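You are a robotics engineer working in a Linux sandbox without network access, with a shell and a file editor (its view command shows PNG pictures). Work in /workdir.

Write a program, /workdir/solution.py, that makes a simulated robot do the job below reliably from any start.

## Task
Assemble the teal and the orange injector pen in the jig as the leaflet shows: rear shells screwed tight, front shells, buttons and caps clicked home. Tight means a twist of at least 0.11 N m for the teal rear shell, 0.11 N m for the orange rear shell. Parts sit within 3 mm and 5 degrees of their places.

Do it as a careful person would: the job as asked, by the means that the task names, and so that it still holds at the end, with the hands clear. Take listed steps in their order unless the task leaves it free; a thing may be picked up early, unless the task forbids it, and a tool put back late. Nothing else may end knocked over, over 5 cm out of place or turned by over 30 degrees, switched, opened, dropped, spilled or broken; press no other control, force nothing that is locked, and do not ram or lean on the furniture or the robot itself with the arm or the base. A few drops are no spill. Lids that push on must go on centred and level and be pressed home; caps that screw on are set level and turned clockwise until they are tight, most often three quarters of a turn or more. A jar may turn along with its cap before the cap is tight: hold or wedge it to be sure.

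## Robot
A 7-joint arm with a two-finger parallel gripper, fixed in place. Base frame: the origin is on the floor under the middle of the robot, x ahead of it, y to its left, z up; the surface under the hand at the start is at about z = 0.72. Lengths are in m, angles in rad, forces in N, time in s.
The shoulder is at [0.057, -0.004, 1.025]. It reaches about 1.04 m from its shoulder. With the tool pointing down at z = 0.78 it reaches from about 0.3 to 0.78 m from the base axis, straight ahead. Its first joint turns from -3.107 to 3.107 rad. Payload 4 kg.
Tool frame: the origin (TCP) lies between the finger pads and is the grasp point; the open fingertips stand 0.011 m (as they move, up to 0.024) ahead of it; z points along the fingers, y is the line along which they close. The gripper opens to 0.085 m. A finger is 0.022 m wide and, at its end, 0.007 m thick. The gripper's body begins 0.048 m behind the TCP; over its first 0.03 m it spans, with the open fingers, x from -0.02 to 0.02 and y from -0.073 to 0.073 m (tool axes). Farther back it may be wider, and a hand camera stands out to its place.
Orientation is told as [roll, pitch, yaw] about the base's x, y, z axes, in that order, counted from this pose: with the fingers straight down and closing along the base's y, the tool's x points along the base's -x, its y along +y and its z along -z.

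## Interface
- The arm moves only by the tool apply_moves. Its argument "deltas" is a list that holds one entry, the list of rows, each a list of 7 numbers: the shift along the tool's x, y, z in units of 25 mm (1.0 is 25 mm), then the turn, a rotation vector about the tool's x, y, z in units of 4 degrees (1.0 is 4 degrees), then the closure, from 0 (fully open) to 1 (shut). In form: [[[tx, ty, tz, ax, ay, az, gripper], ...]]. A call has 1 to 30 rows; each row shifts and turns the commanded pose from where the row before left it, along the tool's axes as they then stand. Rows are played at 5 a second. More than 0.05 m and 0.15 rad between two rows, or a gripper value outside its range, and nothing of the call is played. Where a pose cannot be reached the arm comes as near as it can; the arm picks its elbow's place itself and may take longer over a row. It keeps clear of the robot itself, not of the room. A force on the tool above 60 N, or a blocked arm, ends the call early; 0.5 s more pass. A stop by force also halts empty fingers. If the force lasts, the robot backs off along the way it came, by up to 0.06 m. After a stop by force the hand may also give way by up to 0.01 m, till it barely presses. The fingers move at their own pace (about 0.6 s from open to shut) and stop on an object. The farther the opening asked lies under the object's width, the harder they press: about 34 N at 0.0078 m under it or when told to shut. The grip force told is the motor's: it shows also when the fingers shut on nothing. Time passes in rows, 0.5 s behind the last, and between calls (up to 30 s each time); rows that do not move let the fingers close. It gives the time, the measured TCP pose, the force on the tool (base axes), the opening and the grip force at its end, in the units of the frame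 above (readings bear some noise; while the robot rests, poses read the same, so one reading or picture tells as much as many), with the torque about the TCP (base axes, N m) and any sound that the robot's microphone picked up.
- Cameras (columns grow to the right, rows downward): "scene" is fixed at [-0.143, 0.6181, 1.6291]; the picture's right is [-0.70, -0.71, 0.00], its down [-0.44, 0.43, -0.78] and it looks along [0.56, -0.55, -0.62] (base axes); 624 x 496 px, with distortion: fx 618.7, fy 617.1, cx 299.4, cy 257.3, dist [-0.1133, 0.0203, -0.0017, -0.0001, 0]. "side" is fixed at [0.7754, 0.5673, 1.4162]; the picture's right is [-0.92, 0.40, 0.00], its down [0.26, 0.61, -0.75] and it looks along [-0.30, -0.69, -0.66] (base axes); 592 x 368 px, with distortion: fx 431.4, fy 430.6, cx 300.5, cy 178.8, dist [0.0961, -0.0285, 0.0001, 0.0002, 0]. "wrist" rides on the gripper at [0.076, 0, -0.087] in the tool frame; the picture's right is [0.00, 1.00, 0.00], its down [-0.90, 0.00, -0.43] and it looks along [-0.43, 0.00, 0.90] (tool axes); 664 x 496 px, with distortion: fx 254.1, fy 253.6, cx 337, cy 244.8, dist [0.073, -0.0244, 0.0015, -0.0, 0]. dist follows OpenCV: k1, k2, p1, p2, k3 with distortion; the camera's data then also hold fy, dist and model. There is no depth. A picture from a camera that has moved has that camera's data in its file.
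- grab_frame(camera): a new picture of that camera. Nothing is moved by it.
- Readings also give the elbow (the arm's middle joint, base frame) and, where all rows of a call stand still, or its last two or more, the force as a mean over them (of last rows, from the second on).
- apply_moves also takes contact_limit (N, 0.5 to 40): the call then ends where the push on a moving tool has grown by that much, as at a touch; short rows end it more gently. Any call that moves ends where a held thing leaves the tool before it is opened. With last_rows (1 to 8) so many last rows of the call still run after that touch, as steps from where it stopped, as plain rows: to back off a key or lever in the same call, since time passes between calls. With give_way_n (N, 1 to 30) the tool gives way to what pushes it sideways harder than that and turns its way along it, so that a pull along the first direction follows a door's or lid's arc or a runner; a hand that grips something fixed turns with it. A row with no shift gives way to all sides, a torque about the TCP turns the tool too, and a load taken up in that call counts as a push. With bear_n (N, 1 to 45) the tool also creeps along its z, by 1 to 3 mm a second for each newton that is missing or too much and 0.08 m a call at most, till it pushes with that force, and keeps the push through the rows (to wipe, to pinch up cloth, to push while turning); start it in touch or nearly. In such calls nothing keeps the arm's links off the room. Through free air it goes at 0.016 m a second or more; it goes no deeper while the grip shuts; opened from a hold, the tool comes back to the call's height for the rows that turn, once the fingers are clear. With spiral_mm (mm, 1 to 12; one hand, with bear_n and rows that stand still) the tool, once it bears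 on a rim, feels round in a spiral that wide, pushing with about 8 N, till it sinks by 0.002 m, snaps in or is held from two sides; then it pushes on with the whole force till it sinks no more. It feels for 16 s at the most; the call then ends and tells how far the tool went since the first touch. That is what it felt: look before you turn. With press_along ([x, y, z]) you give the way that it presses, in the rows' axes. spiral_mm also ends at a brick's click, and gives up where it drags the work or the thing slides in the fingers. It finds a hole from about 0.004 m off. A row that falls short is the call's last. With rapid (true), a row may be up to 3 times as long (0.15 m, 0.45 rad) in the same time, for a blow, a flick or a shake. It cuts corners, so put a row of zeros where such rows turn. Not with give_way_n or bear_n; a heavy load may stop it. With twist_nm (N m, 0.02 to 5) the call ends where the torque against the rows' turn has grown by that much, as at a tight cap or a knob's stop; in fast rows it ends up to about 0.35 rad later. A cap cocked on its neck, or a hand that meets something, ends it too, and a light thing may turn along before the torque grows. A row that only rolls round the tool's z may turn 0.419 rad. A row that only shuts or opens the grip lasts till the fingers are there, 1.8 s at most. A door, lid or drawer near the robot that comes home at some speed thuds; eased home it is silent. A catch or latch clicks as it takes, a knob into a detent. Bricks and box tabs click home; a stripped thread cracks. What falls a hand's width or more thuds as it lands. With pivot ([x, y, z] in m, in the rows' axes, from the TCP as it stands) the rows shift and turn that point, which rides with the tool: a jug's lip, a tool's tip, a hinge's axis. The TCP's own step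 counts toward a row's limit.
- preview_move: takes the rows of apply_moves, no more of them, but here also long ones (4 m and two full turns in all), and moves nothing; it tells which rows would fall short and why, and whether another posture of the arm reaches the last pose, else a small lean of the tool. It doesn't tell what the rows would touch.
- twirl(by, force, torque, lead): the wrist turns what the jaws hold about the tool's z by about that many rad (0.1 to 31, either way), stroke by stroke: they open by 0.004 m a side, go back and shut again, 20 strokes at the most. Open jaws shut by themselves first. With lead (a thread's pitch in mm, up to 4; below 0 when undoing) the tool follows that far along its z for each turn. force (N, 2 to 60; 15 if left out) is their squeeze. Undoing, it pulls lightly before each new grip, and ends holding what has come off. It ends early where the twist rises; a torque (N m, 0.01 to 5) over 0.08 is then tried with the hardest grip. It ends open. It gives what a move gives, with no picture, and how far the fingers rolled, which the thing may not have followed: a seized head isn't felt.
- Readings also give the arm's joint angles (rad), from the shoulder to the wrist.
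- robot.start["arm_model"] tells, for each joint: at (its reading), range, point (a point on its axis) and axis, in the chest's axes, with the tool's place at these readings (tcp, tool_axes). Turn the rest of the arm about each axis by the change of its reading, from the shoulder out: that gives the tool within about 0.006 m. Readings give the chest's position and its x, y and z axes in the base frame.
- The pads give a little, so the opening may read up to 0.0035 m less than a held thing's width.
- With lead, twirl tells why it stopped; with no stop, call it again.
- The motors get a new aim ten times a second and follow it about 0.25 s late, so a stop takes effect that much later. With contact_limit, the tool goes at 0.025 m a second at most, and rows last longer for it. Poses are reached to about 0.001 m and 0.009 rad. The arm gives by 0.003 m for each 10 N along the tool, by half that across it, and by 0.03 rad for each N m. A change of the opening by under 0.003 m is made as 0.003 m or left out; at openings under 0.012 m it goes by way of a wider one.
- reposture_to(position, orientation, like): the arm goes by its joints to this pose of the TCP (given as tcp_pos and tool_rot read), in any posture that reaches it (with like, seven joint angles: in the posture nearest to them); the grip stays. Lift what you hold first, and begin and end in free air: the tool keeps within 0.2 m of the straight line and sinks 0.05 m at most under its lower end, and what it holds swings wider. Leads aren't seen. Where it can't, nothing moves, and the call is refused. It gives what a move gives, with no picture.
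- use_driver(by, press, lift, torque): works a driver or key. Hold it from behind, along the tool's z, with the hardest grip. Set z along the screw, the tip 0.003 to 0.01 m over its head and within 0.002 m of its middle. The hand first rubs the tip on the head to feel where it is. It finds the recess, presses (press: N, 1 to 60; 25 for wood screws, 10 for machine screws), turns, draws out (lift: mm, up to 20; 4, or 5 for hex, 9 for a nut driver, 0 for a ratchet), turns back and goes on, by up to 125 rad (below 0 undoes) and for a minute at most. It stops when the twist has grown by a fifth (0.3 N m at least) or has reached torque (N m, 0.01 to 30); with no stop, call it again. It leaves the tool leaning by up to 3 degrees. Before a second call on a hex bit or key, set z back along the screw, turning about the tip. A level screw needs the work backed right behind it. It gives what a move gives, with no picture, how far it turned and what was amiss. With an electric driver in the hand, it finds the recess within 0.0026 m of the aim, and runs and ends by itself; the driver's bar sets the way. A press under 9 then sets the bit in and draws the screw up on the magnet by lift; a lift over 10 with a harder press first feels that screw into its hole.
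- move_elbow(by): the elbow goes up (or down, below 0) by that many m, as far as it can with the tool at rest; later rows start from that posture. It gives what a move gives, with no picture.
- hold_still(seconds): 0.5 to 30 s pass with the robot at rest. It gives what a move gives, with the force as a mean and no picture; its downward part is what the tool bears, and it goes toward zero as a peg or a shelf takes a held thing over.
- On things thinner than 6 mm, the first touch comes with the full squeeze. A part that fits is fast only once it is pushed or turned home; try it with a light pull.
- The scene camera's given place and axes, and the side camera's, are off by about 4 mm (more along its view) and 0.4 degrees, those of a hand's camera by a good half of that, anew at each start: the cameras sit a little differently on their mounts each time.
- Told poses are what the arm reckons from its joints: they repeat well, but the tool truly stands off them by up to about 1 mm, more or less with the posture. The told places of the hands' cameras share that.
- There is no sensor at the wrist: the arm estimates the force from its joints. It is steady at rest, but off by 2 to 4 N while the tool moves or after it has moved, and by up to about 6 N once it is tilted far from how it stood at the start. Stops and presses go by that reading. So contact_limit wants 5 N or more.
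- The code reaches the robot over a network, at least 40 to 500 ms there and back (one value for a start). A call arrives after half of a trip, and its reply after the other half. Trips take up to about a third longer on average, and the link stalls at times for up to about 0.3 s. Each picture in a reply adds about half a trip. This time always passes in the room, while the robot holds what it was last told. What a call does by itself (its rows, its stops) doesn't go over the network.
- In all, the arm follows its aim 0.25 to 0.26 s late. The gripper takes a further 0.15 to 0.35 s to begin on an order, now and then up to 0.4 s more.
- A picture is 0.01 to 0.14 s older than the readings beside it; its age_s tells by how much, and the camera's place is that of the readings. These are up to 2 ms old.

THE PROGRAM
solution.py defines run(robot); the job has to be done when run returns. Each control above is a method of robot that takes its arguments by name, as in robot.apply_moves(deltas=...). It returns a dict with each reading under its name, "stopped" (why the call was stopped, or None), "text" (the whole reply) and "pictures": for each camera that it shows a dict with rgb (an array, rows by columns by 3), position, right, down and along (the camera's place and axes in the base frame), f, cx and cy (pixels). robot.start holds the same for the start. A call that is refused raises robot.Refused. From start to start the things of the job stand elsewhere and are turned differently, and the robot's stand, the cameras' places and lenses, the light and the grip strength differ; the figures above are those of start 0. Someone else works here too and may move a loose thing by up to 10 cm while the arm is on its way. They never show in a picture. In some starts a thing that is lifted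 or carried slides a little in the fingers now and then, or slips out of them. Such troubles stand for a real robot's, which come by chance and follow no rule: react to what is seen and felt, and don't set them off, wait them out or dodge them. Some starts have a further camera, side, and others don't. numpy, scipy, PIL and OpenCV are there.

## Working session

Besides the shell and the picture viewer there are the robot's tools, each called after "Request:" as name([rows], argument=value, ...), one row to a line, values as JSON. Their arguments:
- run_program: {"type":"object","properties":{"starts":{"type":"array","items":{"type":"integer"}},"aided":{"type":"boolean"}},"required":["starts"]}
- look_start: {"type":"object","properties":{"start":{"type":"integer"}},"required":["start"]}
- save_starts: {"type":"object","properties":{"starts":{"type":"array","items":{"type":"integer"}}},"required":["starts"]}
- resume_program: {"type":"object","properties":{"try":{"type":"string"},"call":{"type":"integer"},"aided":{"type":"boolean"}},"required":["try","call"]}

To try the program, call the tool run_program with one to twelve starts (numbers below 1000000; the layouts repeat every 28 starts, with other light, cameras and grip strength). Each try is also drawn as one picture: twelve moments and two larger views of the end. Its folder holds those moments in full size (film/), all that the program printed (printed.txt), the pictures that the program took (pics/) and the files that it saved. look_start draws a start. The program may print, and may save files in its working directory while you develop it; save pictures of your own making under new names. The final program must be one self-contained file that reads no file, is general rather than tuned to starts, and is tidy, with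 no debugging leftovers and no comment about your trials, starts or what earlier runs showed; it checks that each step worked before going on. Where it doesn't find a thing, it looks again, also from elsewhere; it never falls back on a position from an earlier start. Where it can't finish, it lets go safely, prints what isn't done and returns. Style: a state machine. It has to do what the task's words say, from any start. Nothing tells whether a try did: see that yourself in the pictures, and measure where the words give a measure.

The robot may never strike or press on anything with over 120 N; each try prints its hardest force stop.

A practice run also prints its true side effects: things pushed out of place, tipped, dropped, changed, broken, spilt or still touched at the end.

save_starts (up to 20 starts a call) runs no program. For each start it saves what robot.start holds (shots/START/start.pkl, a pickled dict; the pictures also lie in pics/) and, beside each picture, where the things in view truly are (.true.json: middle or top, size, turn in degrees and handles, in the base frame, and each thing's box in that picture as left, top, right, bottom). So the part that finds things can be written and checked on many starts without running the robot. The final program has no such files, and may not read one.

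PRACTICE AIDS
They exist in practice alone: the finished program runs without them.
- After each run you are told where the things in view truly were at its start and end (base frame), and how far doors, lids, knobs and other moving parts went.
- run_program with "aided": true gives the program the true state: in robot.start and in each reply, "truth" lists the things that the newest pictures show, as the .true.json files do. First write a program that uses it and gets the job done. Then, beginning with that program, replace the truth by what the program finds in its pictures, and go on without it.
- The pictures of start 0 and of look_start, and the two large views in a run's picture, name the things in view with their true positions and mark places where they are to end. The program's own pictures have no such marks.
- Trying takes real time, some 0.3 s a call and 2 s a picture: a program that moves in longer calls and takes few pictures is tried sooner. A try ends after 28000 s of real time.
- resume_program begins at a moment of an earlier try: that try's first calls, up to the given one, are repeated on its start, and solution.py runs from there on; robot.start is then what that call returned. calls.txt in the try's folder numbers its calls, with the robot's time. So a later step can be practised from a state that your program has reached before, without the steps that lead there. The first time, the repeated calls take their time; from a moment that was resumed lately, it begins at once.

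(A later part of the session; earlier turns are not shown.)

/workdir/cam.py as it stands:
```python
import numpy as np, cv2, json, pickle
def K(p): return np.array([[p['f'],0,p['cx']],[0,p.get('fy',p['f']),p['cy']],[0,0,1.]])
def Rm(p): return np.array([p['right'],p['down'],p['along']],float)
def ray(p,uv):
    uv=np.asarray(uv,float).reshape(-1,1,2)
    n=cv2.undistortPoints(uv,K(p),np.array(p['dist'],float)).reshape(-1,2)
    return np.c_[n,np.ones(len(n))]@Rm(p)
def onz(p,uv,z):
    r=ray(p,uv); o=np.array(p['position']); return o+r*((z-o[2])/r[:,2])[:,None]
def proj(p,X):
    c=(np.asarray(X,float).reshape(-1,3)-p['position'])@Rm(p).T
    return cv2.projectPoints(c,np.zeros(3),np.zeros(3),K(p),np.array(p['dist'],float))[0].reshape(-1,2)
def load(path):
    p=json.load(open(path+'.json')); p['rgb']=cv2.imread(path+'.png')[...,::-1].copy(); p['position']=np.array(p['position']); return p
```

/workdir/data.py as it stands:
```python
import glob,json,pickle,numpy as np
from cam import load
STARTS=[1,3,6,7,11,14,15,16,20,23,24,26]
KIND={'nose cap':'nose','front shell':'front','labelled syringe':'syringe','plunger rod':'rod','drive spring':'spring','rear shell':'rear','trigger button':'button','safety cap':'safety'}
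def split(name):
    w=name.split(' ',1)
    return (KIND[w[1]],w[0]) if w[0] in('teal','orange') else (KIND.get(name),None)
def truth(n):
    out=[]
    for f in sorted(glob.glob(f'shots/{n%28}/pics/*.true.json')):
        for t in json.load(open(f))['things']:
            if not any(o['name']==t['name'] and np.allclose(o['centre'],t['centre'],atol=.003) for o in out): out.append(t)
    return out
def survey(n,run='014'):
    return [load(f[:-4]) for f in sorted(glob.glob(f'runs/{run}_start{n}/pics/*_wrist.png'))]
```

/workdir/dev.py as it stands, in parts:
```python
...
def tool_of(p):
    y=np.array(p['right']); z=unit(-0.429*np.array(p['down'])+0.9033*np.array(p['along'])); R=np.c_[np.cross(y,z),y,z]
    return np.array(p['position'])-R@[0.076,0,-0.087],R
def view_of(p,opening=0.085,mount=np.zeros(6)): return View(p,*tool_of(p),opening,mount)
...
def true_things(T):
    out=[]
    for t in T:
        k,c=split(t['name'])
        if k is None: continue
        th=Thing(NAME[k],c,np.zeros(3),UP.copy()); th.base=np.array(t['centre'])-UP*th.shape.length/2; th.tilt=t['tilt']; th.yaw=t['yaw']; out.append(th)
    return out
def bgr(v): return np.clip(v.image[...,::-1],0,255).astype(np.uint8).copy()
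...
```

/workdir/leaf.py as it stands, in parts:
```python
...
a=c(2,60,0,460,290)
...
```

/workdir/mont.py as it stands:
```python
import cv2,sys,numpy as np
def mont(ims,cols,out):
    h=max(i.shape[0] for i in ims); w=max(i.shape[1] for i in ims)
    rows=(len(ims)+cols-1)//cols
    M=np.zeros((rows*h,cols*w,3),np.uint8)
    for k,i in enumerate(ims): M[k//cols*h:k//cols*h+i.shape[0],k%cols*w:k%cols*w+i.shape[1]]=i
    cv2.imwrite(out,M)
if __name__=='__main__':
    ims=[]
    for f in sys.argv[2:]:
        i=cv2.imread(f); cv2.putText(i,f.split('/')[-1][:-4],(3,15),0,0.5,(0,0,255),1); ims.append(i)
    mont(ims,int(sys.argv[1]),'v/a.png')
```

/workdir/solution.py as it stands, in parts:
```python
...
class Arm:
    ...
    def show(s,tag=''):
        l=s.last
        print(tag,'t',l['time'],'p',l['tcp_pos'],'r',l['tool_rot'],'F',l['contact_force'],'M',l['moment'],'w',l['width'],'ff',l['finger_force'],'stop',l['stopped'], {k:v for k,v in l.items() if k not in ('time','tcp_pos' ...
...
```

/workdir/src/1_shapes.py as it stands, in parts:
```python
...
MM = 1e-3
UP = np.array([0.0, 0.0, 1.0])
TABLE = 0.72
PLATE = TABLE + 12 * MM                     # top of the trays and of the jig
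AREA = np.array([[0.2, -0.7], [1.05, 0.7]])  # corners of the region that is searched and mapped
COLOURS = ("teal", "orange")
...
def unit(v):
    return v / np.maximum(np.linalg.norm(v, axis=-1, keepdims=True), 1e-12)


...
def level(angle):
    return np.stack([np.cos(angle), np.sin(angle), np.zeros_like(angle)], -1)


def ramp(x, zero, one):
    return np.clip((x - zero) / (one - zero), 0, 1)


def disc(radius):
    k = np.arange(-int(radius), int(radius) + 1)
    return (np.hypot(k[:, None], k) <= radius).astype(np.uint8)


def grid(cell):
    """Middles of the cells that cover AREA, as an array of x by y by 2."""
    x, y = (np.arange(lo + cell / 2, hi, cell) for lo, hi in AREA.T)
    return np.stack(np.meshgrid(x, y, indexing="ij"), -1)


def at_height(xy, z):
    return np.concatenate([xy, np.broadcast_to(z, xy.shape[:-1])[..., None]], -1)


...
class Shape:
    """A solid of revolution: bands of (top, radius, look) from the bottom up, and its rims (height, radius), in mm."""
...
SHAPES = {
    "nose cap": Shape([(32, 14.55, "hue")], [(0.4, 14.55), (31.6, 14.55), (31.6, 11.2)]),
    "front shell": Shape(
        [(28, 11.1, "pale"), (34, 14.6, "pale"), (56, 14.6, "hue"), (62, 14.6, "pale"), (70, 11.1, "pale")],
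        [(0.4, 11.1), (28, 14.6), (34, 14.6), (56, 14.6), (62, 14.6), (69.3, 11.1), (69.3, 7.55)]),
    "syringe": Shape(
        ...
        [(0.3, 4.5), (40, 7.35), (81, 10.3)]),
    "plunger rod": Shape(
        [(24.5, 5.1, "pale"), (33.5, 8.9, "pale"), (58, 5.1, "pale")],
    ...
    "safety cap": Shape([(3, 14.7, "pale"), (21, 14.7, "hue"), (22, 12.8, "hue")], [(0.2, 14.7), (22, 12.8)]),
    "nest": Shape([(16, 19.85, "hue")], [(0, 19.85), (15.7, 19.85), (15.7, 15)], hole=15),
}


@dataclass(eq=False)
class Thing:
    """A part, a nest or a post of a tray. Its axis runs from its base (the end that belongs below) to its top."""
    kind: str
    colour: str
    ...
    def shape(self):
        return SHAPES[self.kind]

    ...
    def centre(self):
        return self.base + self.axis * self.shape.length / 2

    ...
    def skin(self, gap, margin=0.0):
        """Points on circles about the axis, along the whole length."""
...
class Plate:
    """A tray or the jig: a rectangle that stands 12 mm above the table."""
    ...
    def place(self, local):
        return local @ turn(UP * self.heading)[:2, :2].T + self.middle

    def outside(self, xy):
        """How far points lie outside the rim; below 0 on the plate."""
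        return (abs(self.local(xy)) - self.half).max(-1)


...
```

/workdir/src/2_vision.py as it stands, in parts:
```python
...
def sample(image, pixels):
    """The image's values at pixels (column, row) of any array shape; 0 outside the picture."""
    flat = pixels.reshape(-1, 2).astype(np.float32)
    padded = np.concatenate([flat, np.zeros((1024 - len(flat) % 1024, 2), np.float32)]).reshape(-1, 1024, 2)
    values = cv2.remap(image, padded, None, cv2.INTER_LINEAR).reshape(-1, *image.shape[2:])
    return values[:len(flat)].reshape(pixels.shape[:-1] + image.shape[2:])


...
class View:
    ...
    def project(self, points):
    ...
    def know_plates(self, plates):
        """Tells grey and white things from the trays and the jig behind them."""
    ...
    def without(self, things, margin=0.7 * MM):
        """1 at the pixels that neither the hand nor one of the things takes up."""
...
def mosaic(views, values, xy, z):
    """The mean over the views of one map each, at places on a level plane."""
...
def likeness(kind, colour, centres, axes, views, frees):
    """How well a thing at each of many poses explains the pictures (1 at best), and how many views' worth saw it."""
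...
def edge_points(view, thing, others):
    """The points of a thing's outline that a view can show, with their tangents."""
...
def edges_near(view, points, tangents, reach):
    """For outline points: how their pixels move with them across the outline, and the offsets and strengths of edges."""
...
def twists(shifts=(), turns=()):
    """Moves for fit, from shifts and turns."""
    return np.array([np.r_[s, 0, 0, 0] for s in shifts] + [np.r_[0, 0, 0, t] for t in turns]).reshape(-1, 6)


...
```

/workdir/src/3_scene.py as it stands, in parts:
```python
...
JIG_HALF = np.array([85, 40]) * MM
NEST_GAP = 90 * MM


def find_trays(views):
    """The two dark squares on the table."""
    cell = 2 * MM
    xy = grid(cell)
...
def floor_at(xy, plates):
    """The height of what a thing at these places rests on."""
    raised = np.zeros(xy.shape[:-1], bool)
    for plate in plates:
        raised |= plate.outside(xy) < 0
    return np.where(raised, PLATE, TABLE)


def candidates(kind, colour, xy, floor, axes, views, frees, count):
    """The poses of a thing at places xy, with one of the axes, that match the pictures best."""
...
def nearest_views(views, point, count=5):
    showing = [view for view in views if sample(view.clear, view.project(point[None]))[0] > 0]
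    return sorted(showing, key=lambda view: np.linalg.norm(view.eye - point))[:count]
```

View /workdir/v/a.png

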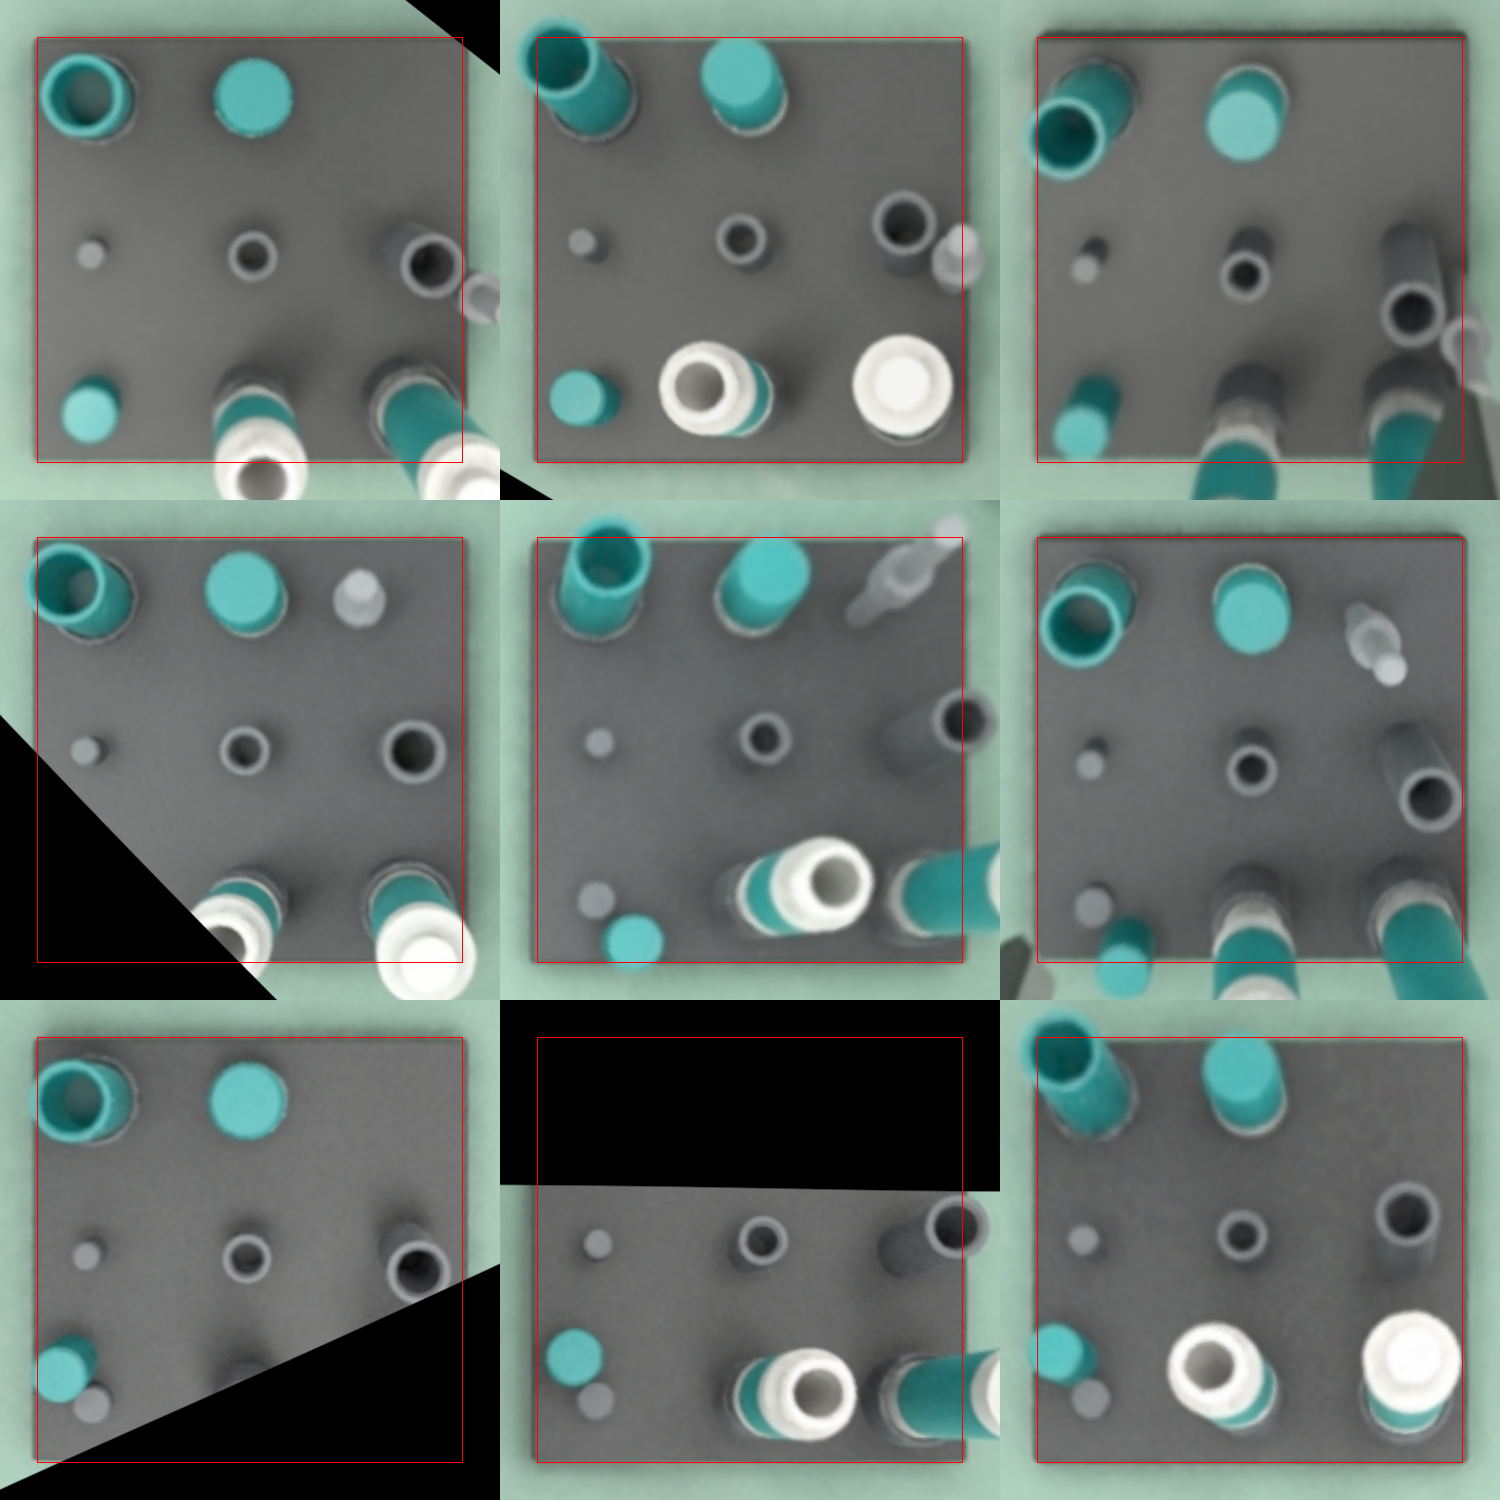

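```bash
cd /workdir
python3 - <<'E'
s=open('src/1_shapes.py').read()
s=s.replace('''(15.7, 15)], hole=15),
}''','''(15.7, 15)], hole=15),
    "tall tube": Shape([(36, 11.5, None)], []),
    "short tube": Shape([(16, 9.5, None)], []),
    "peg": Shape([(12, 5, None)], []),
    "stud": Shape([(5, 7, None)], []),
    "low ring": Shape([(4, 17, None)], [], hole=15),
    "socket": Shape([(16, 18, None)], [], hole=15),
}''')
open('src/1_shapes.py','w').write(s)
s=open('src/3_scene.py').read()
s=s.replace("raised |= plate.outside(xy) < 0","raised |= plate.outside(xy) < 3 * MM")
s=s.replace("NEST_GAP = 90 * MM\n",'''NEST_GAP = 90 * MM
TRAY_PLACES = (  # where on a tray (mm), the post that stands there, and the part that usually does
    ((-62, -60), "low ring", "nose cap"), ((0, -60), "stud", "safety cap"),
    ((-62, 0), "peg", None), ((0, 0), "short tube", None), ((62, 0), "tall tube", None),
    ((-62, 60), "stud", "trigger button"), ((0, 60), "socket", "front shell"), ((62, 60), "socket", "rear shell"))
''')
s+='''

def overlap(a, b):
    """Whether two things would run into each other."""
    for one, other in ((a, b), (b, a)):
        points, bands = one.skin(4 * MM, -2 * MM), other.bands
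        h = points @ other.axis - bands[:, :3] @ other.axis if False else ((points[:, None] - bands[:, :3]) * other.axis).sum(-1)
        out = np.linalg.norm(np.cross(points - other.base, other.axis), axis=1)[:, None]
        if not one.shape.hole and ((h > 0) & (h < bands[:, 6]) & (out < bands[:, 7] - MM) & (out > other.shape.hole)).any():
            return True
    return False


def freedom(thing):
    """The moves that are open to a thing that rests on something."""
    if abs(thing.axis[2]) > 0.999:
        return SLIDING
    return twists(np.diag([4, 4, 2.5]) * MM, [0.2 * UP, 0.1 * unit(np.cross(thing.axis, UP))])


STANDING = UP[None]
LYING = level(np.arange(0, 2 * np.pi, np.pi / 10))


class Scene:
    """What is known of the table: plates, posts, nests, loose parts, the pens so far, and a map of all else."""

    def __init__(self):
        self.mount = np.zeros(6)
        self.plates, self.posts, self.loose = [], [], []
        self.nests = {}
        self.pens = {colour: [] for colour in COLOURS}
        self.clutter = None

    def things(self, but=None):
        everything = self.posts + list(self.nests.values()) + self.loose + sum(self.pens.values(), [])
        return [thing for thing in everything if thing is not but]

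    def rate(self, thing, views, frees, others):
        """Fits a thing to the pictures and gives how well it then matches them, in colour and in edges."""
        near = nearest_views(views, thing.centre)
        edges = fit([(thing, freedom(thing))], near, others)[0]
        colour, seen = likeness(thing.kind, thing.colour, thing.centre[None], thing.axis[None], views, frees)
        thing.dbg = (round(float(colour[0]), 2), round(float(edges), 2), round(float(seen[0]), 1))
        return (colour[0] + edges) * ramp(seen[0], 0.1, 0.4)

    def find(self, wanted, views, xy, axes, least):
        """Looks at the places xy for things of the wanted (kind, colour); gives those that match well enough."""
        known = self.things()
        frees = [view.without(known) for view in views]
        floor = floor_at(xy, self.plates)
        rated = []
        for kind, colour in sorted(set(wanted), key=str):
            for thing in candidates(kind, colour, xy, floor, axes, views, frees, wanted.count((kind, colour)) + 3):
                rated.append((self.rate(thing, views, frees, known), thing))
        wanted, found = list(wanted), []
        self.rated = rated
        for score, thing in sorted(rated, key=lambda r: -r[0]):
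            solid = [t for t in known + found if t not in self.posts]
            if score > least and (thing.kind, thing.colour) in wanted and not any(overlap(thing, t) for t in solid):
                wanted.remove((thing.kind, thing.colour))
                found.append(thing)
                thing.score = score
        return found

    def find_jig(self, views):
        """The teal and the orange ring that lie as far apart as the nests do."""
        xy, clears = grid(3 * MM).reshape(-1, 2), [view.clear for view in views]
        teal, orange = ([(self.rate(ring, views, clears, []), ring)
                         for ring in candidates("nest", colour, xy, np.full(len(xy), PLATE), STANDING, views, clears, 4)]
                        for colour in COLOURS)
        pairs = [(p + q, a, b) for p, a in teal for q, b in orange
                 if abs(np.linalg.norm(a.base - b.base) - NEST_GAP) < 6 * MM]
        if pairs:
            self.nests = dict(zip(COLOURS, max(pairs, key=lambda pair: pair[0])[1:]))
        return bool(pairs)

    def lay_out(self, views):
        """Finds the trays and the jig, and the error of the camera's mount."""
        self.plates = find_trays(views)
        for view in views:
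            view.know_plates(self.plates)
        if len(self.plates) < 2 or not self.find_jig(views):
            return False
        shells = [(kind, colour) for kind in ("front shell", "rear shell") for colour in COLOURS]
        self.calibrate(views, self.find(shells, views, grid(3 * MM).reshape(-1, 2), STANDING, 0.6))
        teal, orange = (self.nests[colour].base[:2] for colour in COLOURS)
        self.plates = find_trays(views) + [Plate((teal + orange) / 2, np.arctan2(*(teal - orange)[::-1]), JIG_HALF)]
        for view in views:
            view.know_plates(self.plates)
        return len(self.plates) == 3

    def calibrate(self, views, parts):
        """Corrects the camera's mount and the places of the nests and of standing parts, all at once."""
        things = list(self.nests.values()) + [part for part in parts if part.axis[2] > 0.999 and part.kind != "spring"]
        fit([(thing, SLIDING) for thing in things], views, mount=self.mount, blurs=(4, 3, 2, 1.3, 0.9, 0.6, 0.5, 0.5))

    def set_posts(self):
        """Puts the posts on the trays, each turned and mirrored the way that its parts show."""
        self.posts = []
        places = np.array([place for place, _, _ in TRAY_PLACES]) * MM
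        for tray in self.plates[:2]:
            ways = [tray.place(places[:, ::swap] * (sx, sy)) for swap in (1, -1) for sx in (1, -1) for sy in (1, -1)]
            votes = [sum(part.kind == kind and np.linalg.norm(part.base[:2] - xy) < 25 * MM
                         for xy, (_, _, kind) in zip(way, TRAY_PLACES) for part in self.loose) for way in ways]
            for way, vote in zip(ways, votes):
                if vote == max(votes):
                    self.posts += [Thing(post, None, np.r_[xy, PLATE], UP) for xy, (_, post, _) in zip(way, TRAY_PLACES)]

    def map_clutter(self, views):
        """The height of whatever else stands on the table: the space through which nothing known is seen."""
        xy = grid(CLUTTER_CELL)
        known = self.things()
        through = [cv2.morphologyEx(np.maximum(view.bare, 1 - view.without(known, 2 * MM)), cv2.MORPH_CLOSE, disc(1))
                   for view in views]
        through = [cv2.erode(np.float32(t > 0.5), disc(1)) * view.clear for t, view in zip(through, views)]
        green = mosaic(views, [view.looks["table"] for view in views], xy, TABLE) > 0.6
        table = np.zeros(green.shape, np.uint8)
        cv2.fillConvexPoly(table, cv2.convexHull(cv2.findNonZero(cv2.erode(np.uint8(green), disc(3)))), 1)
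        self.table, self.clutter = table > 0, np.full(green.shape, TABLE, np.float32)
        filled = table
        for z in np.arange(PLATE + 5 * MM, 1.0, 0.01):
            reached = cv2.dilate(filled, disc(1)) > 0 if z > 0.75 else filled > 0
            points = at_height(xy[reached], z)
            passes = sum(sample(t, view.project(points)) > 0.5 for t, view in zip(through, views))
            filled = np.zeros_like(table)
            filled[reached] = passes < (2 if z < 0.8 else 1)
            self.clutter[filled > 0] = z + 0.01


CLUTTER_CELL = 5 * MM
'''
open('src/3_scene.py','w').write(s)
E
cat > t10.py <<'E'
from dev import *
import pickle
ims=[]
WANT=[(k,c if k not in('plunger rod','spring') else None) for k in list(SHAPES)[:8] for c in COLOURS]
for n in [int(a) for a in sys.argv[1:]] or STARTS:
    V=[view_of(p) for p in survey(n)[1:]]; TT=true_things(truth(n)); S=Scene(); t0=time.time()
    ok=S.lay_out(V); t1=time.time(); xy=grid(3*MM).reshape(-1,2)
    def rep(found):
        s=''
        for sc,t in sorted(S.rated,key=lambda r:-r[0]):
            tr=min(TT,key=lambda u:np.linalg.norm((u.centre-t.centre))); d=np.linalg.norm((tr.centre-t.centre))
            good=tr.kind==t.kind and d<.005
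            if (t in found)!=good and sc>0.7 and not(good and any(f.kind==t.kind and np.linalg.norm(f.centre-t.centre)<.005 for f in found)) and (t in found or d>0.02 or good or sc>1.15) or (t in found and sc<1.1): s+=f" [{'+' if t in found else ''}{t.kind[:4]}{'*' if good else '@'+tr.kind[:4] if d<.02 else '@'+str(t.centre[:2].round(2))} {sc:.2f} {t.dbg}]"
        print('   ',s)
    S.loose=S.find([w for w in WANT if w[1]],V,xy,STANDING,0.8); rep(S.loose); t2=time.time()
    S.set_posts(); S.calibrate(V,S.loose)
    f=S.find([w for w in WANT if not w[1]],V,xy,STANDING,0.8); rep(f); S.loose+=f; t3=time.time()
    S.map_clutter(V)
    print(n,ok,len(S.loose),len(S.posts),(S.mount*1e3).round(1),np.diff([t0,t1,t2,t3,time.time()]).round(1),'jig',S.plates[2].middle.round(3),round(np.degrees(S.plates[2].heading),1),flush=True)
    im=cv2.applyColorMap(np.uint8((S.clutter-TABLE)/0.29*255),cv2.COLORMAP_JET); im[~S.table]//=2; im=cv2.resize(im,None,fx=2,fy=2,interpolation=0)
    for t in S.things(): cv2.circle(im,tuple(int(x) for x in ((t.centre[:2]-AREA[0])/2.5e-3)[::-1]),int(t.shape.radius/2.5e-3),(255,255,255),1)
    cv2.imwrite(f'v/clut{n}.png',im[::-1,::-1]); pickle.dump((S.mount,S.plates,S.posts,S.loose,S.nests,S.clutter,S.table),open(f'v/scene{n}.pkl','wb'))
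E
export OMP_NUM_THREADS=1; (python3 t10.py 1 3 6 7 11 14 > v/o1.txt 2>&1 &  python3 t10.py 15 16 20 23 24 26 > v/o2.txt 2>&1; wait); cat v/o1.txt v/o2.txt
```

```text
    
     [+plun@spri 0.85 (0.64, 0.21, 5.0)] [spri* 0.84 (0.57, 0.27, 5.2)] [plun* 0.73 (0.36, 0.37, 3.9)]
1 True 14 16 [ 2.9  0.9 -2.1 -2.9  1.  -7. ] [15.6 11.  11.5  0.5] jig [ 0.625 -0.055] 89.9
     [+rear* 0.94 (0.37, 0.56, 1.8)]
     [+spri* 0.90 (0.46, 0.44, 2.6)]
3 True 16 16 [ 1.6 -1.4 -3.7  0.1  2.3 -1.2] [12.3  8.6  9.8  0.6] jig [0.675 0.045] 90.0
    
     [+spri* 0.86 (0.49, 0.37, 3.9)]
6 True 15 16 [ 3.2 -0.4 -0.9 -0.3 -0.5  2.2] [11.9  8.   9.3  0.6] jig [ 0.625 -0.005] 90.0
    
     [+spri* 1.02 (0.51, 0.52, 2.9)]
7 True 16 16 [-0.4  1.8  0.9  1.   0.2  2.1] [11.   8.3 11.2  0.5] jig [ 0.725 -0.003] 90.1
    
     [+plun* 1.04 (0.49, 0.54, 3.3)]
11 True 16 16 [ 1.3  1.  -4.4  4.1  1.3 -3.1] [11.6  7.6 10.5  0.5] jig [ 0.675 -0.005] 90.1
    
    
14 True 16 16 [-2.2  0.3  4.1  1.   0.8  3.5] [10.6  8.   9.9  0.5] jig [ 0.575 -0.155] 90.0
     [fron* 0.70 (0.51, 0.19, 5.3)]
     [+spri* 1.04 (0.67, 0.37, 4.8)]
15 True 15 16 [ 1.4  1.4  1.1 -0.8  0.7 -1.5] [15.4 12.3 11.5  0.6] jig [ 0.575 -0.054] 90.1
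    
     [+spri@spri 0.81 (0.5, 0.32, 3.0)]
16 True 16 16 [ 0.5  2.4  3.  -1.5  3.6 -5.4] [13.1  8.8  9.3  0.5] jig [ 0.625 -0.055] 90.1
    
     [+spri* 1.09 (0.74, 0.35, 3.5)] [+spri* 0.95 (0.59, 0.36, 3.7)]
20 True 16 16 [ 2.4  0.1  1.9 -1.4  0.6 -1.8] [11.9  8.3  9.4  0.7] jig [0.625 0.145] 90.0
    
     [+spri* 1.05 (0.65, 0.41, 3.5)] [+spri* 1.05 (0.64, 0.41, 3.8)]
23 True 16 16 [ 2.2 -0.6 -1.7 -0.5  7.9 -2.6] [10.9  7.8 11.8  0.5] jig [ 0.725 -0.055] 90.0
     [+fron* 1.09 (0.6, 0.49, 1.4)]
     [+spri* 0.89 (0.6, 0.29, 2.6)]
24 True 16 16 [ 0.9  2.3  2.1  1.8 -3.2 -0.1] [11.4  7.1 11.   0.5] jig [0.725 0.094] 89.9
    
     [+spri@[0.98 0.13] 0.81 (0.16, 0.64, 0.6)]
26 True 16 16 [ 1.1 -0.4 -1.3 -1.3  5.3 -3.9] [11.3  8.7  8.8  0.6] jig [0.575 0.096] 90.1
```

```bash
cd /workdir && python3 mont.py 3 v/clut{1,3,6,7,11,14,15,16,20,23,24,26}.png && cp v/a.png v/b.png && cat > t11.py <<'E'
from dev import *
import pickle
def scene(n):
    S=Scene(); S.mount,S.plates,S.posts,S.loose,S.nests,S.clutter,S.table=pickle.load(open(f'v/scene{n}.pkl','rb')); return S
import dev, __main__
__main__.Thing=Thing
def crop(v,c,img=None,W=45,s=3):
    x,y=v.project(c[None])[0].round().astype(int); im=bgr(v) if img is None else np.uint8(255*np.dstack([img]*3))
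    im=cv2.copyMakeBorder(im,W,W,W,W,0)[y:y+2*W,x:x+2*W]; return cv2.resize(im,None,fx=s,fy=s,interpolation=cv2.INTER_CUBIC)
if __name__=='__main__':
    n=1; S=scene(n); V=[view_of(p,mount=S.mount) for p in survey(n)[1:]]; ims=[]
    for v in V: v.know_plates(S.plates)
    for t in true_things(truth(n)):
        d=min(np.linalg.norm(t.centre-u.centre)+(u.kind!=t.kind) for u in S.loose)
        if d>0.004:
            print(t,t.base,d)
            for v in nearest_views(V,t.centre,3): ims+=[crop(v,t.centre),crop(v,t.centre,v.looks['pale' if t.kind!='spring' else 'wire'])]
    mont(ims,6,'v/a.png')
E
python3 t11.py
```

```text
spring [0.76  0.284 0.72 ] 1.1488751818958127
plunger rod [ 0.647 -0.035  0.732] 0.19793576157434667
spring [ 0.488 -0.307  0.72 ] 1.012001449610558
```

View /workdir/v/b.png

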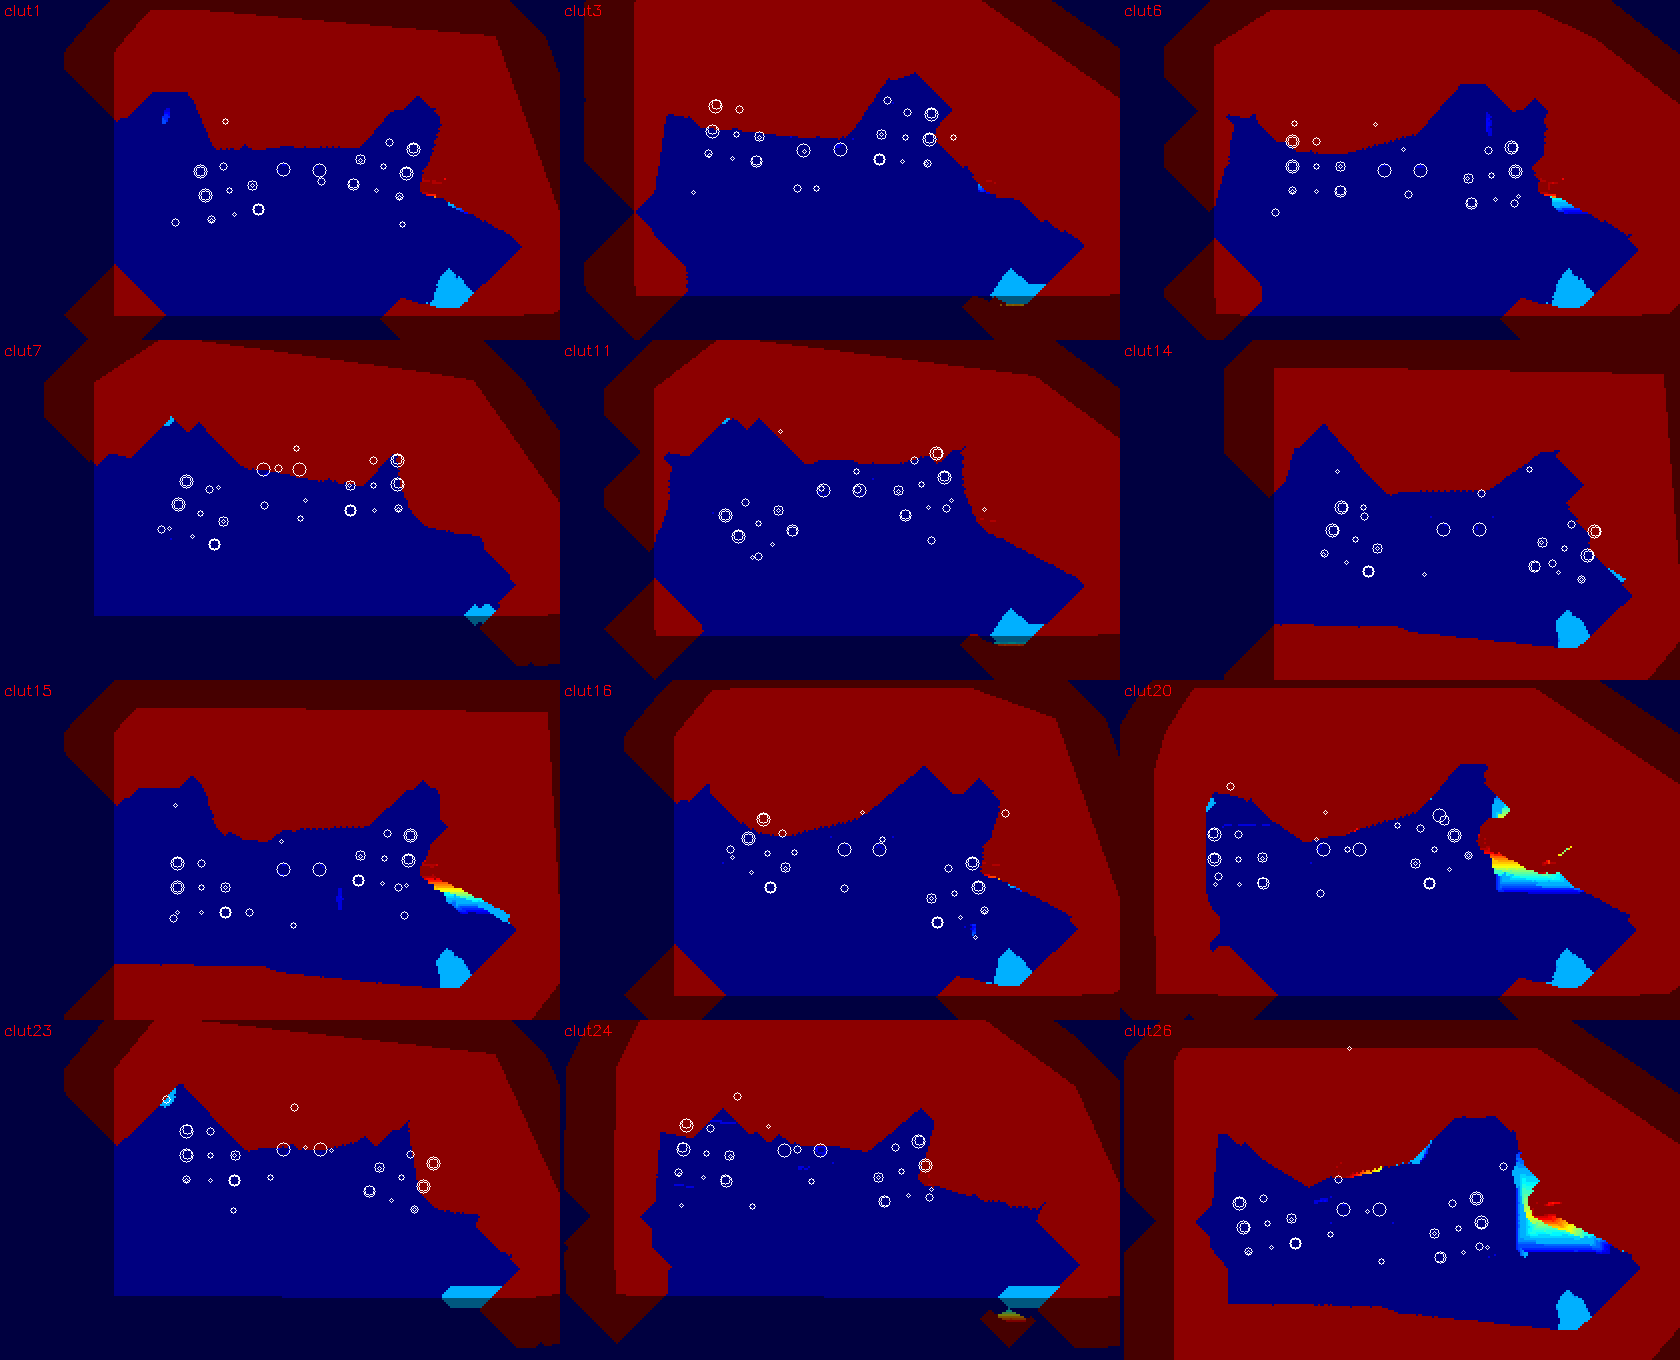

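View /workdir/v/a.png

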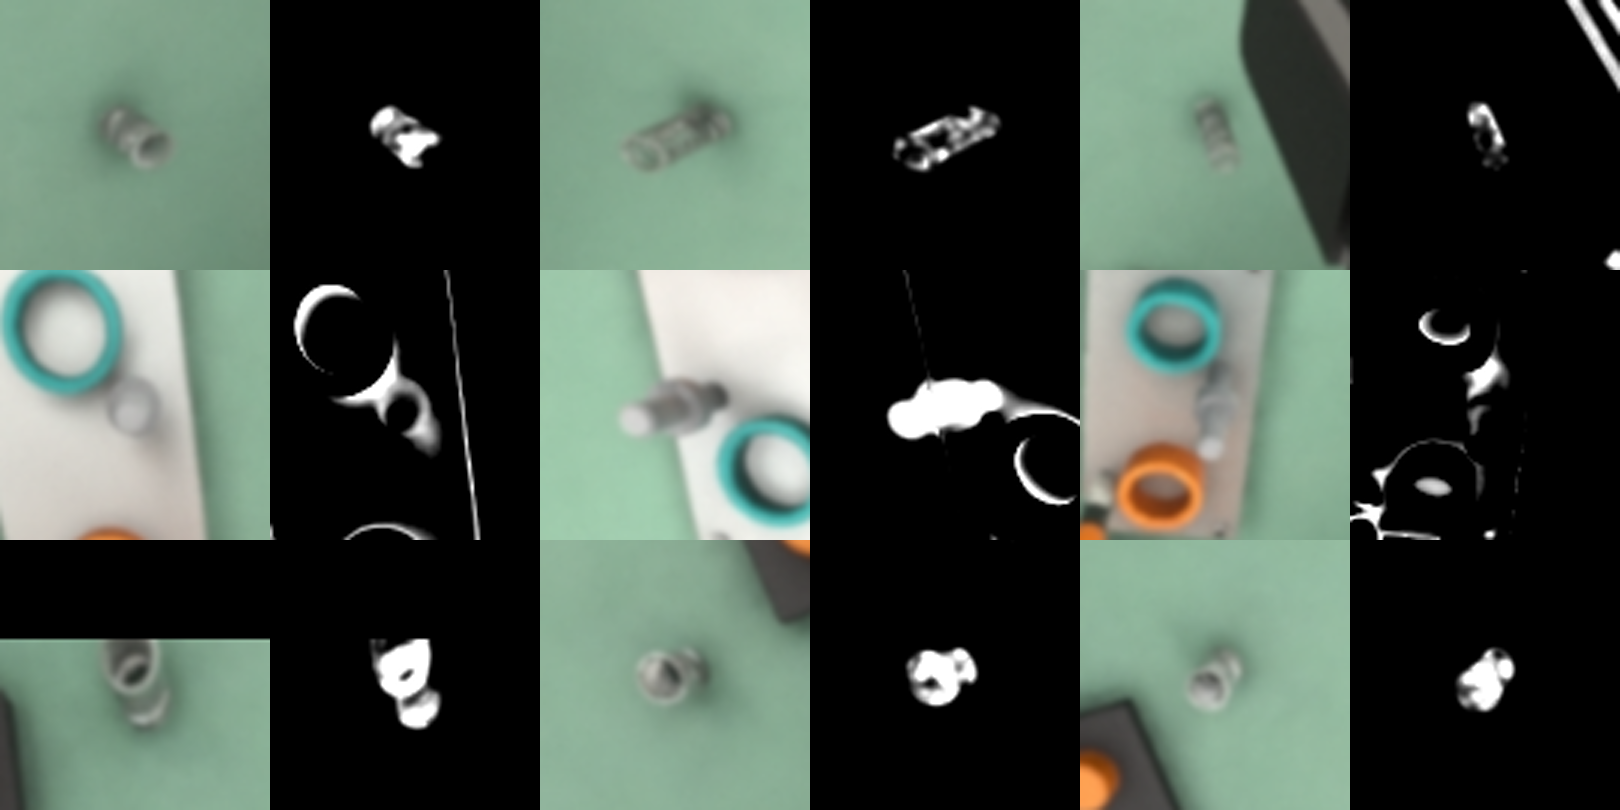

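```bash
cd /workdir && cat > t12.py <<'E'
from t11 import *
ims=[]
for n in (6,15):
    S=scene(n); V=[view_of(p,mount=S.mount) for p in survey(n)[1:]]
    t=[t for t in true_things(truth(n)) if t.tilt>5][0]; print(t.centre,t.yaw)
    for v in nearest_views(V,t.centre,3):
        gg=np.stack(np.meshgrid(np.arange(-.04,.04,.0002),np.arange(-.04,.04,.0002)),-1)
        ims.append(sample(bgr(v),v.project(at_height(t.centre[:2]+gg,0.729))))
mont(ims,3,'v/a.png')
E
python3 t12.py; ls runs/005_start0/pics/*_wrist.png | wc -l; cat leaf.py | head -20; ls v | head -50 | tr '\n' ' '
```

```text
[ 0.742 -0.224  0.729] -85.0
[ 0.502 -0.15   0.729] 89.0
19
from cam import *
import glob
fs=sorted(glob.glob('runs/004_start0/pics/0*_wrist.png'))[1:]
ims=[cv2.imread(f) for f in fs]
def c(i,x0,y0,x1,y1,s=3.5): return cv2.resize(ims[i][y0:y1,x0:x1][::-1,::-1],None,fx=s,fy=s,interpolation=cv2.INTER_CUBIC)
a=c(2,60,0,460,290)
cv2.imwrite('v/a.png',cv2.convertScaleAbs(a,alpha=1.4))
cv2.imwrite('v/b.png',cv2.convertScaleAbs(c(9,100,0,600,290,2.8),alpha=1.4))
a.png b.png clut1.png clut11.png clut14.png clut15.png clut16.png clut20.png clut23.png clut24.png clut26.png clut3.png clut6.png clut7.png m0.png m12.png m16.png m20.png m24.png m4.png m8.png mount0.npy o1.txt o2.txt scene1.pkl scene11.pkl scene14.pkl scene15.pkl scene16.pkl scene20.pkl scene23.pkl scene24.pkl scene26.pkl scene3.pkl scene6.pkl scene7.pkl 
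```

View /workdir/v/a.png

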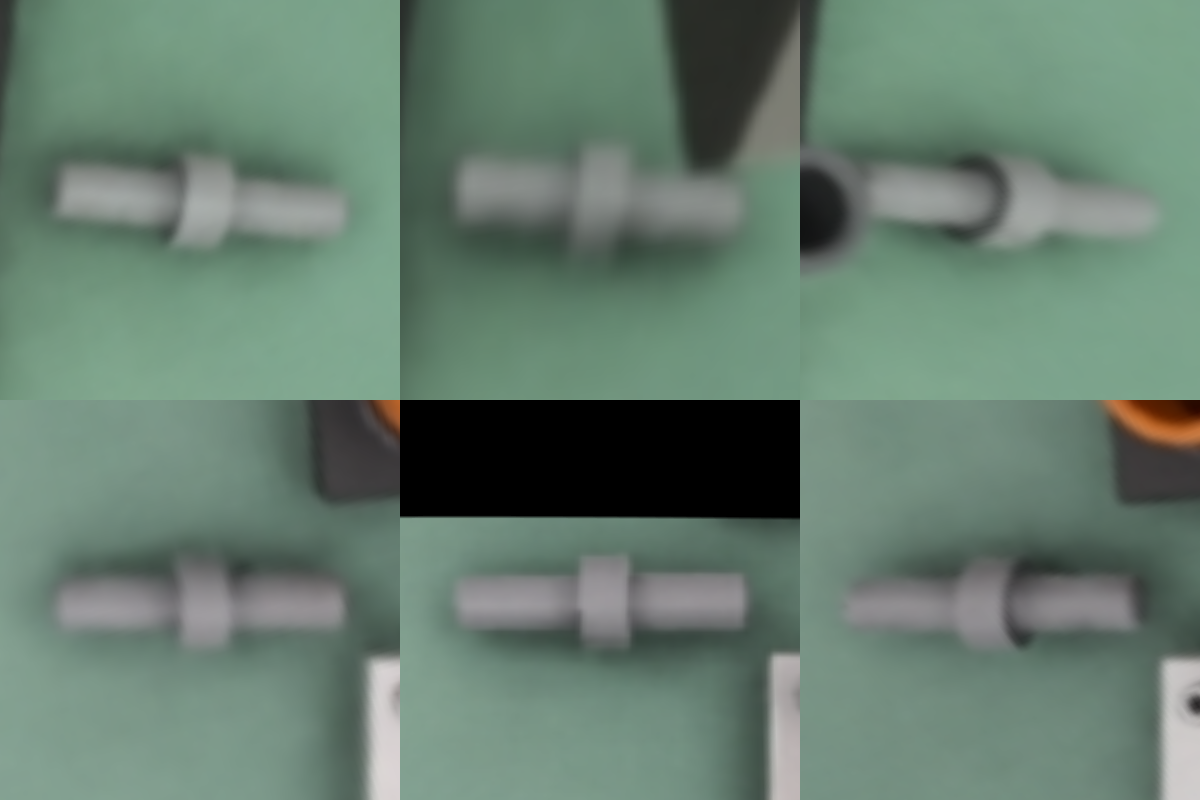

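```bash
cd /workdir && cat > t12.py <<'E'
from t11 import *
def widths(t,views):
    out=[]
    for v in views:
        P,T=edge_points(v,t,[]); ax=abs(T@t.axis)>0.99; P,T=P[ax],T[ax]
        if not len(P): continue
        pull,off,st,size=edges_near(v,P,T,2); k=st.argmax(1); o=off[np.arange(len(P)),k]; s=st.max(1)
        h=(P-t.base)@t.axis; rad=unit(P-t.base-h[:,None]*t.axis); dr=o/(pull*rad).sum(1)*1e3; side=np.cross(rad,v.eye-t.base)@t.axis>0
        r=[]
        for lo,hi,r0 in ((3,21,5.1),(26,32,8.9),(37,55,5.1)):
            m=(h>lo*MM)&(h<hi*MM)&(s>0.3)
            r.append(round(float(2*r0+np.median(dr[m&side])+np.median(dr[m&~side])),2) if (m&side).sum()>2 and (m&~side).sum()>2 else None)
        out.append((round(float(np.linalg.norm(v.eye-t.centre)),2),r))
    return out
for n in STARTS:
    S=scene(n); V=[view_of(p,mount=S.mount) for p in survey(n)[1:]]
    for t in true_things(truth(n)):
        if t.kind!='plunger rod': continue
        if t.tilt>5:
            c=t.centre; t.axis=level(np.radians(t.yaw)); t.base=c-t.axis*0.029
        elif t.base[2]>0.725: continue
        vs=nearest_views(V,t.centre,4); fit([(t,freedom(t))],vs); print(n,t.tilt,t.axis.round(2),widths(t,vs))
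E
python3 t12.py
```

```text
1 0 [0. 0. 1.] [(0.3, [None, None, 7.98]), (0.37, [9.88, 17.3, 8.61]), (0.37, [10.85, None, 9.77]), (0.42, [9.74, 17.55, 9.1])]
3 0 [0. 0. 1.] [(0.29, [None, None, 10.26]), (0.3, [None, 17.76, 9.54]), (0.31, [10.35, 16.97, 9.12]), (0.32, [10.15, None, 8.98])]
3 0 [0. 0. 1.] [(0.31, [None, None, 8.58]), (0.37, [8.63, 16.67, 9.83]), (0.39, [9.46, None, 9.77]), (0.42, [8.86, 17.99, 10.85])]
6 0 [0. 0. 1.] [(0.33, [11.11, None, 9.48]), (0.41, [10.06, 17.51, 9.43]), (0.43, [11.32, 17.52, 9.08])]
6 90 [ 0.14 -0.99 -0.01] [(0.32, [None, None, None]), (0.37, [9.06, None, None]), (0.4, [None, None, None]), (0.5, [None, None, None])]
7 0 [0. 0. 1.] [(0.3, [None, None, 9.12]), (0.37, [9.87, 15.96, None]), (0.38, [9.88, 17.43, 9.18])]
7 0 [0. 0. 1.] [(0.29, [None, None, 10.06]), (0.29, [None, 17.58, 8.58]), (0.35, [9.96, 18.09, 9.79]), (0.35, [None, 17.21, 10.43])]
11 0 [0. 0. 1.] [(0.29, [None, 17.83, 8.31]), (0.35, [None, 17.12, 9.97]), (0.36, [9.69, 19.82, 8.48])]
14 0 [0. 0. 1.] [(0.32, [None, 16.72, 10.5]), (0.38, [9.63, None, 9.42]), (0.42, [10.26, 17.61, 9.91]), (0.43, [10.08, 16.92, 9.72])]
15 0 [0. 0. 1.] [(0.29, [None, 18.02, 9.05]), (0.31, [10.17, None, None]), (0.34, [10.06, 18.11, 9.69]), (0.36, [10.56, 17.77, 10.17])]
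15 90 [ 0.03  1.   -0.05] [(0.31, [None, 18.65, None]), (0.31, [None, 17.26, None]), (0.33, [None, None, None]), (0.37, [None, None, None])]
20 0 [0. 0. 1.] [(0.28, [None, None, 8.78]), (0.32, [None, None, 10.46]), (0.33, [9.95, 18.11, 9.51]), (0.43, [8.76, 17.68, 10.63])]
23 0 [0. 0. 1.] [(0.29, [None, 17.99, 9.39]), (0.29, [None, None, 9.88]), (0.34, [10.19, 17.7, 9.52]), (0.35, [10.36, 18.31, 9.31])]
23 0 [0. 0. 1.] [(0.28, [None, None, 8.93]), (0.31, [11.4, 18.11, 11.12]), (0.32, [9.35, None, None]), (0.33, [9.13, None, 8.65])]
24 0 [0. 0. 1.] [(0.29, [None, None, 10.09]), (0.29, [None, None, 9.45]), (0.3, [None, None, 8.6]), (0.32, [10.19, 17.55, 9.37])]
24 0 [0. 0. 1.] [(0.29, [None, None, 9.71]), (0.29, [None, None, None]), (0.31, [None, None, 8.78]), (0.34, [10.1, 18.18, 9.1])]
26 0 [0. 0. 1.] [(0.29, [None, None, 10.18]), (0.31, [10.42, 18.28, 9.75]), (0.36, [10.56, 17.95, 9.99]), (0.36, [10.32, 18.04, 10.14])]
26 0 [0. 0. 1.] [(0.28, [None, 18.07, 10.36]), (0.3, [None, 18.43, 9.34]), (0.31, [10.21, 17.63, 9.86]), (0.32, [9.93, 17.87, 9.59])]
```

```bash
cd /workdir && grep -n "plunger\|mount" -A6 runs/009_start2/printed.txt | cut -c1-170 | head -24; cat > t13.py <<'E'
from t11 import *
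exec(open('t12.py').read().split('for n in STARTS')[0])
import re
m=np.array([float(x) for x in re.search(r'mount \[(.*?)\]',open('runs/009_start2/printed.txt').read()).group(1).split()])*1e-3; m[3:]*=-1
ims=[]
t=[t for t in true_things(truth(2)) if t.kind=='plunger rod']; print([x.base for x in t])
for f,w in (('086',0.032),('089',0.032),('093',0.0099)):
    try: p=load(f'runs/009_start2/pics/{f}_wrist')
    except: continue
    v=view_of(p,w,m); tcp,R=tool_of(p)
    if f=='093': r=Thing('plunger rod',None,tcp-UP*0.062,UP.copy()); fit([(r,twists(np.diag([2,2,2])*MM))],[v])
    else: r=min(t,key=lambda x:np.linalg.norm(x.base-tcp)); fit([(r,SLIDING)],[v])
    print(f,widths(r,[v])); ims+=[crop(v,r.centre,W=60,s=5)]
mont(ims,3,'v/a.png')
E
ls runs/009_start2/pics/08*.png; python3 t13.py
```

```text
1:mount [-0.03 -1.92 -3.69  2.65 -0.6  -0.4 ] [0.55 0.44 0.61 1.85 2.61 4.55] 0.6440179055409058
2-[[ 6.75064068e-01  9.03461910e-02]
3- [ 6.75279033e-01 -4.06132446e-04]]
4-   truth [([0.506, 0.18, 0.748], 0)]
5-teal nose cap fit [-0.8 -0.6  0. ] 0.61
6-at err [-0.3 -1.1  0. ] t 28.2 p [0.5049, 0.1783, 0.775] r [-0.002, -0.002, 3.14] F [0.9, -0.4, 0.0] M [0.16, 0.15, 0.19] w 0.0513 ff 0.0 stop None {} []
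7-teal nose cap fit [-1.3 -0.6  0. ] 0.57
--
50:plunger rod fit [0.  0.1 0. ] 0.3
51-at err [-0.6  0.4 -0.1] t 89.7 p [0.5784, 0.4075, 0.7819] r [0.001, 0.0, 3.136] F [1.3, 1.2, 0.5] M [0.09, 0.02, 0.11] w 0.032 ff 0.0 stop None {} []
52:plunger rod fit [-0.6  0.1  0. ] 0.48
53-grip t 91.0 p [0.5785, 0.4075, 0.7821] r [0.001, 0.0, 3.136] F [1.2, 1.1, 0.7] M [0.11, 0.01, 0.12] w 0.0099 ff 44.7 stop None {'mean force': [1.31, 1.24, 0.62]} []
54-   truth [([0.579, 0.407, 0.875], 0), ([0.796, -0.145, 0.749], 0)]
55-over err [ 0.5 -0.3  0.6] t 97.7 p [0.6755, 0.09, 0.8986] r [-0.002, 0.0, 3.135] F [1.2, 0.9, -1.0] M [-0.11, 0.19, 0.2] w 0.0099 ff 44.9 stop None {} []
56-   truth [([0.676, 0.09, 0.865], 0), ([0.796, -0.145, 0.749], 0)]
57-in err [ 0.7 -0.  12. ] t 100.1 p [0.6757, 0.0903, 0.865] r [-0.002, 0.0, 3.135] F [1.6, 0.7, 1.2] M [0.05, -0.01, 0.09] w 0.0099 ff 44.3 stop stopped in row 2: the fo
58-   bottom z 0.8029999999999999
runs/009_start2/pics/080_wrist.png
runs/009_start2/pics/081_scene.png
runs/009_start2/pics/086_wrist.png
runs/009_start2/pics/089_wrist.png
[array([0.579, 0.407, 0.72 ]), array([ 0.796, -0.145,  0.72 ])]
086 [(0.19, [None, 17.18, 9.62])]
089 [(0.15, [None, 17.41, 10.28])]
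093 [(0.15, [10.45, None, None])]
```

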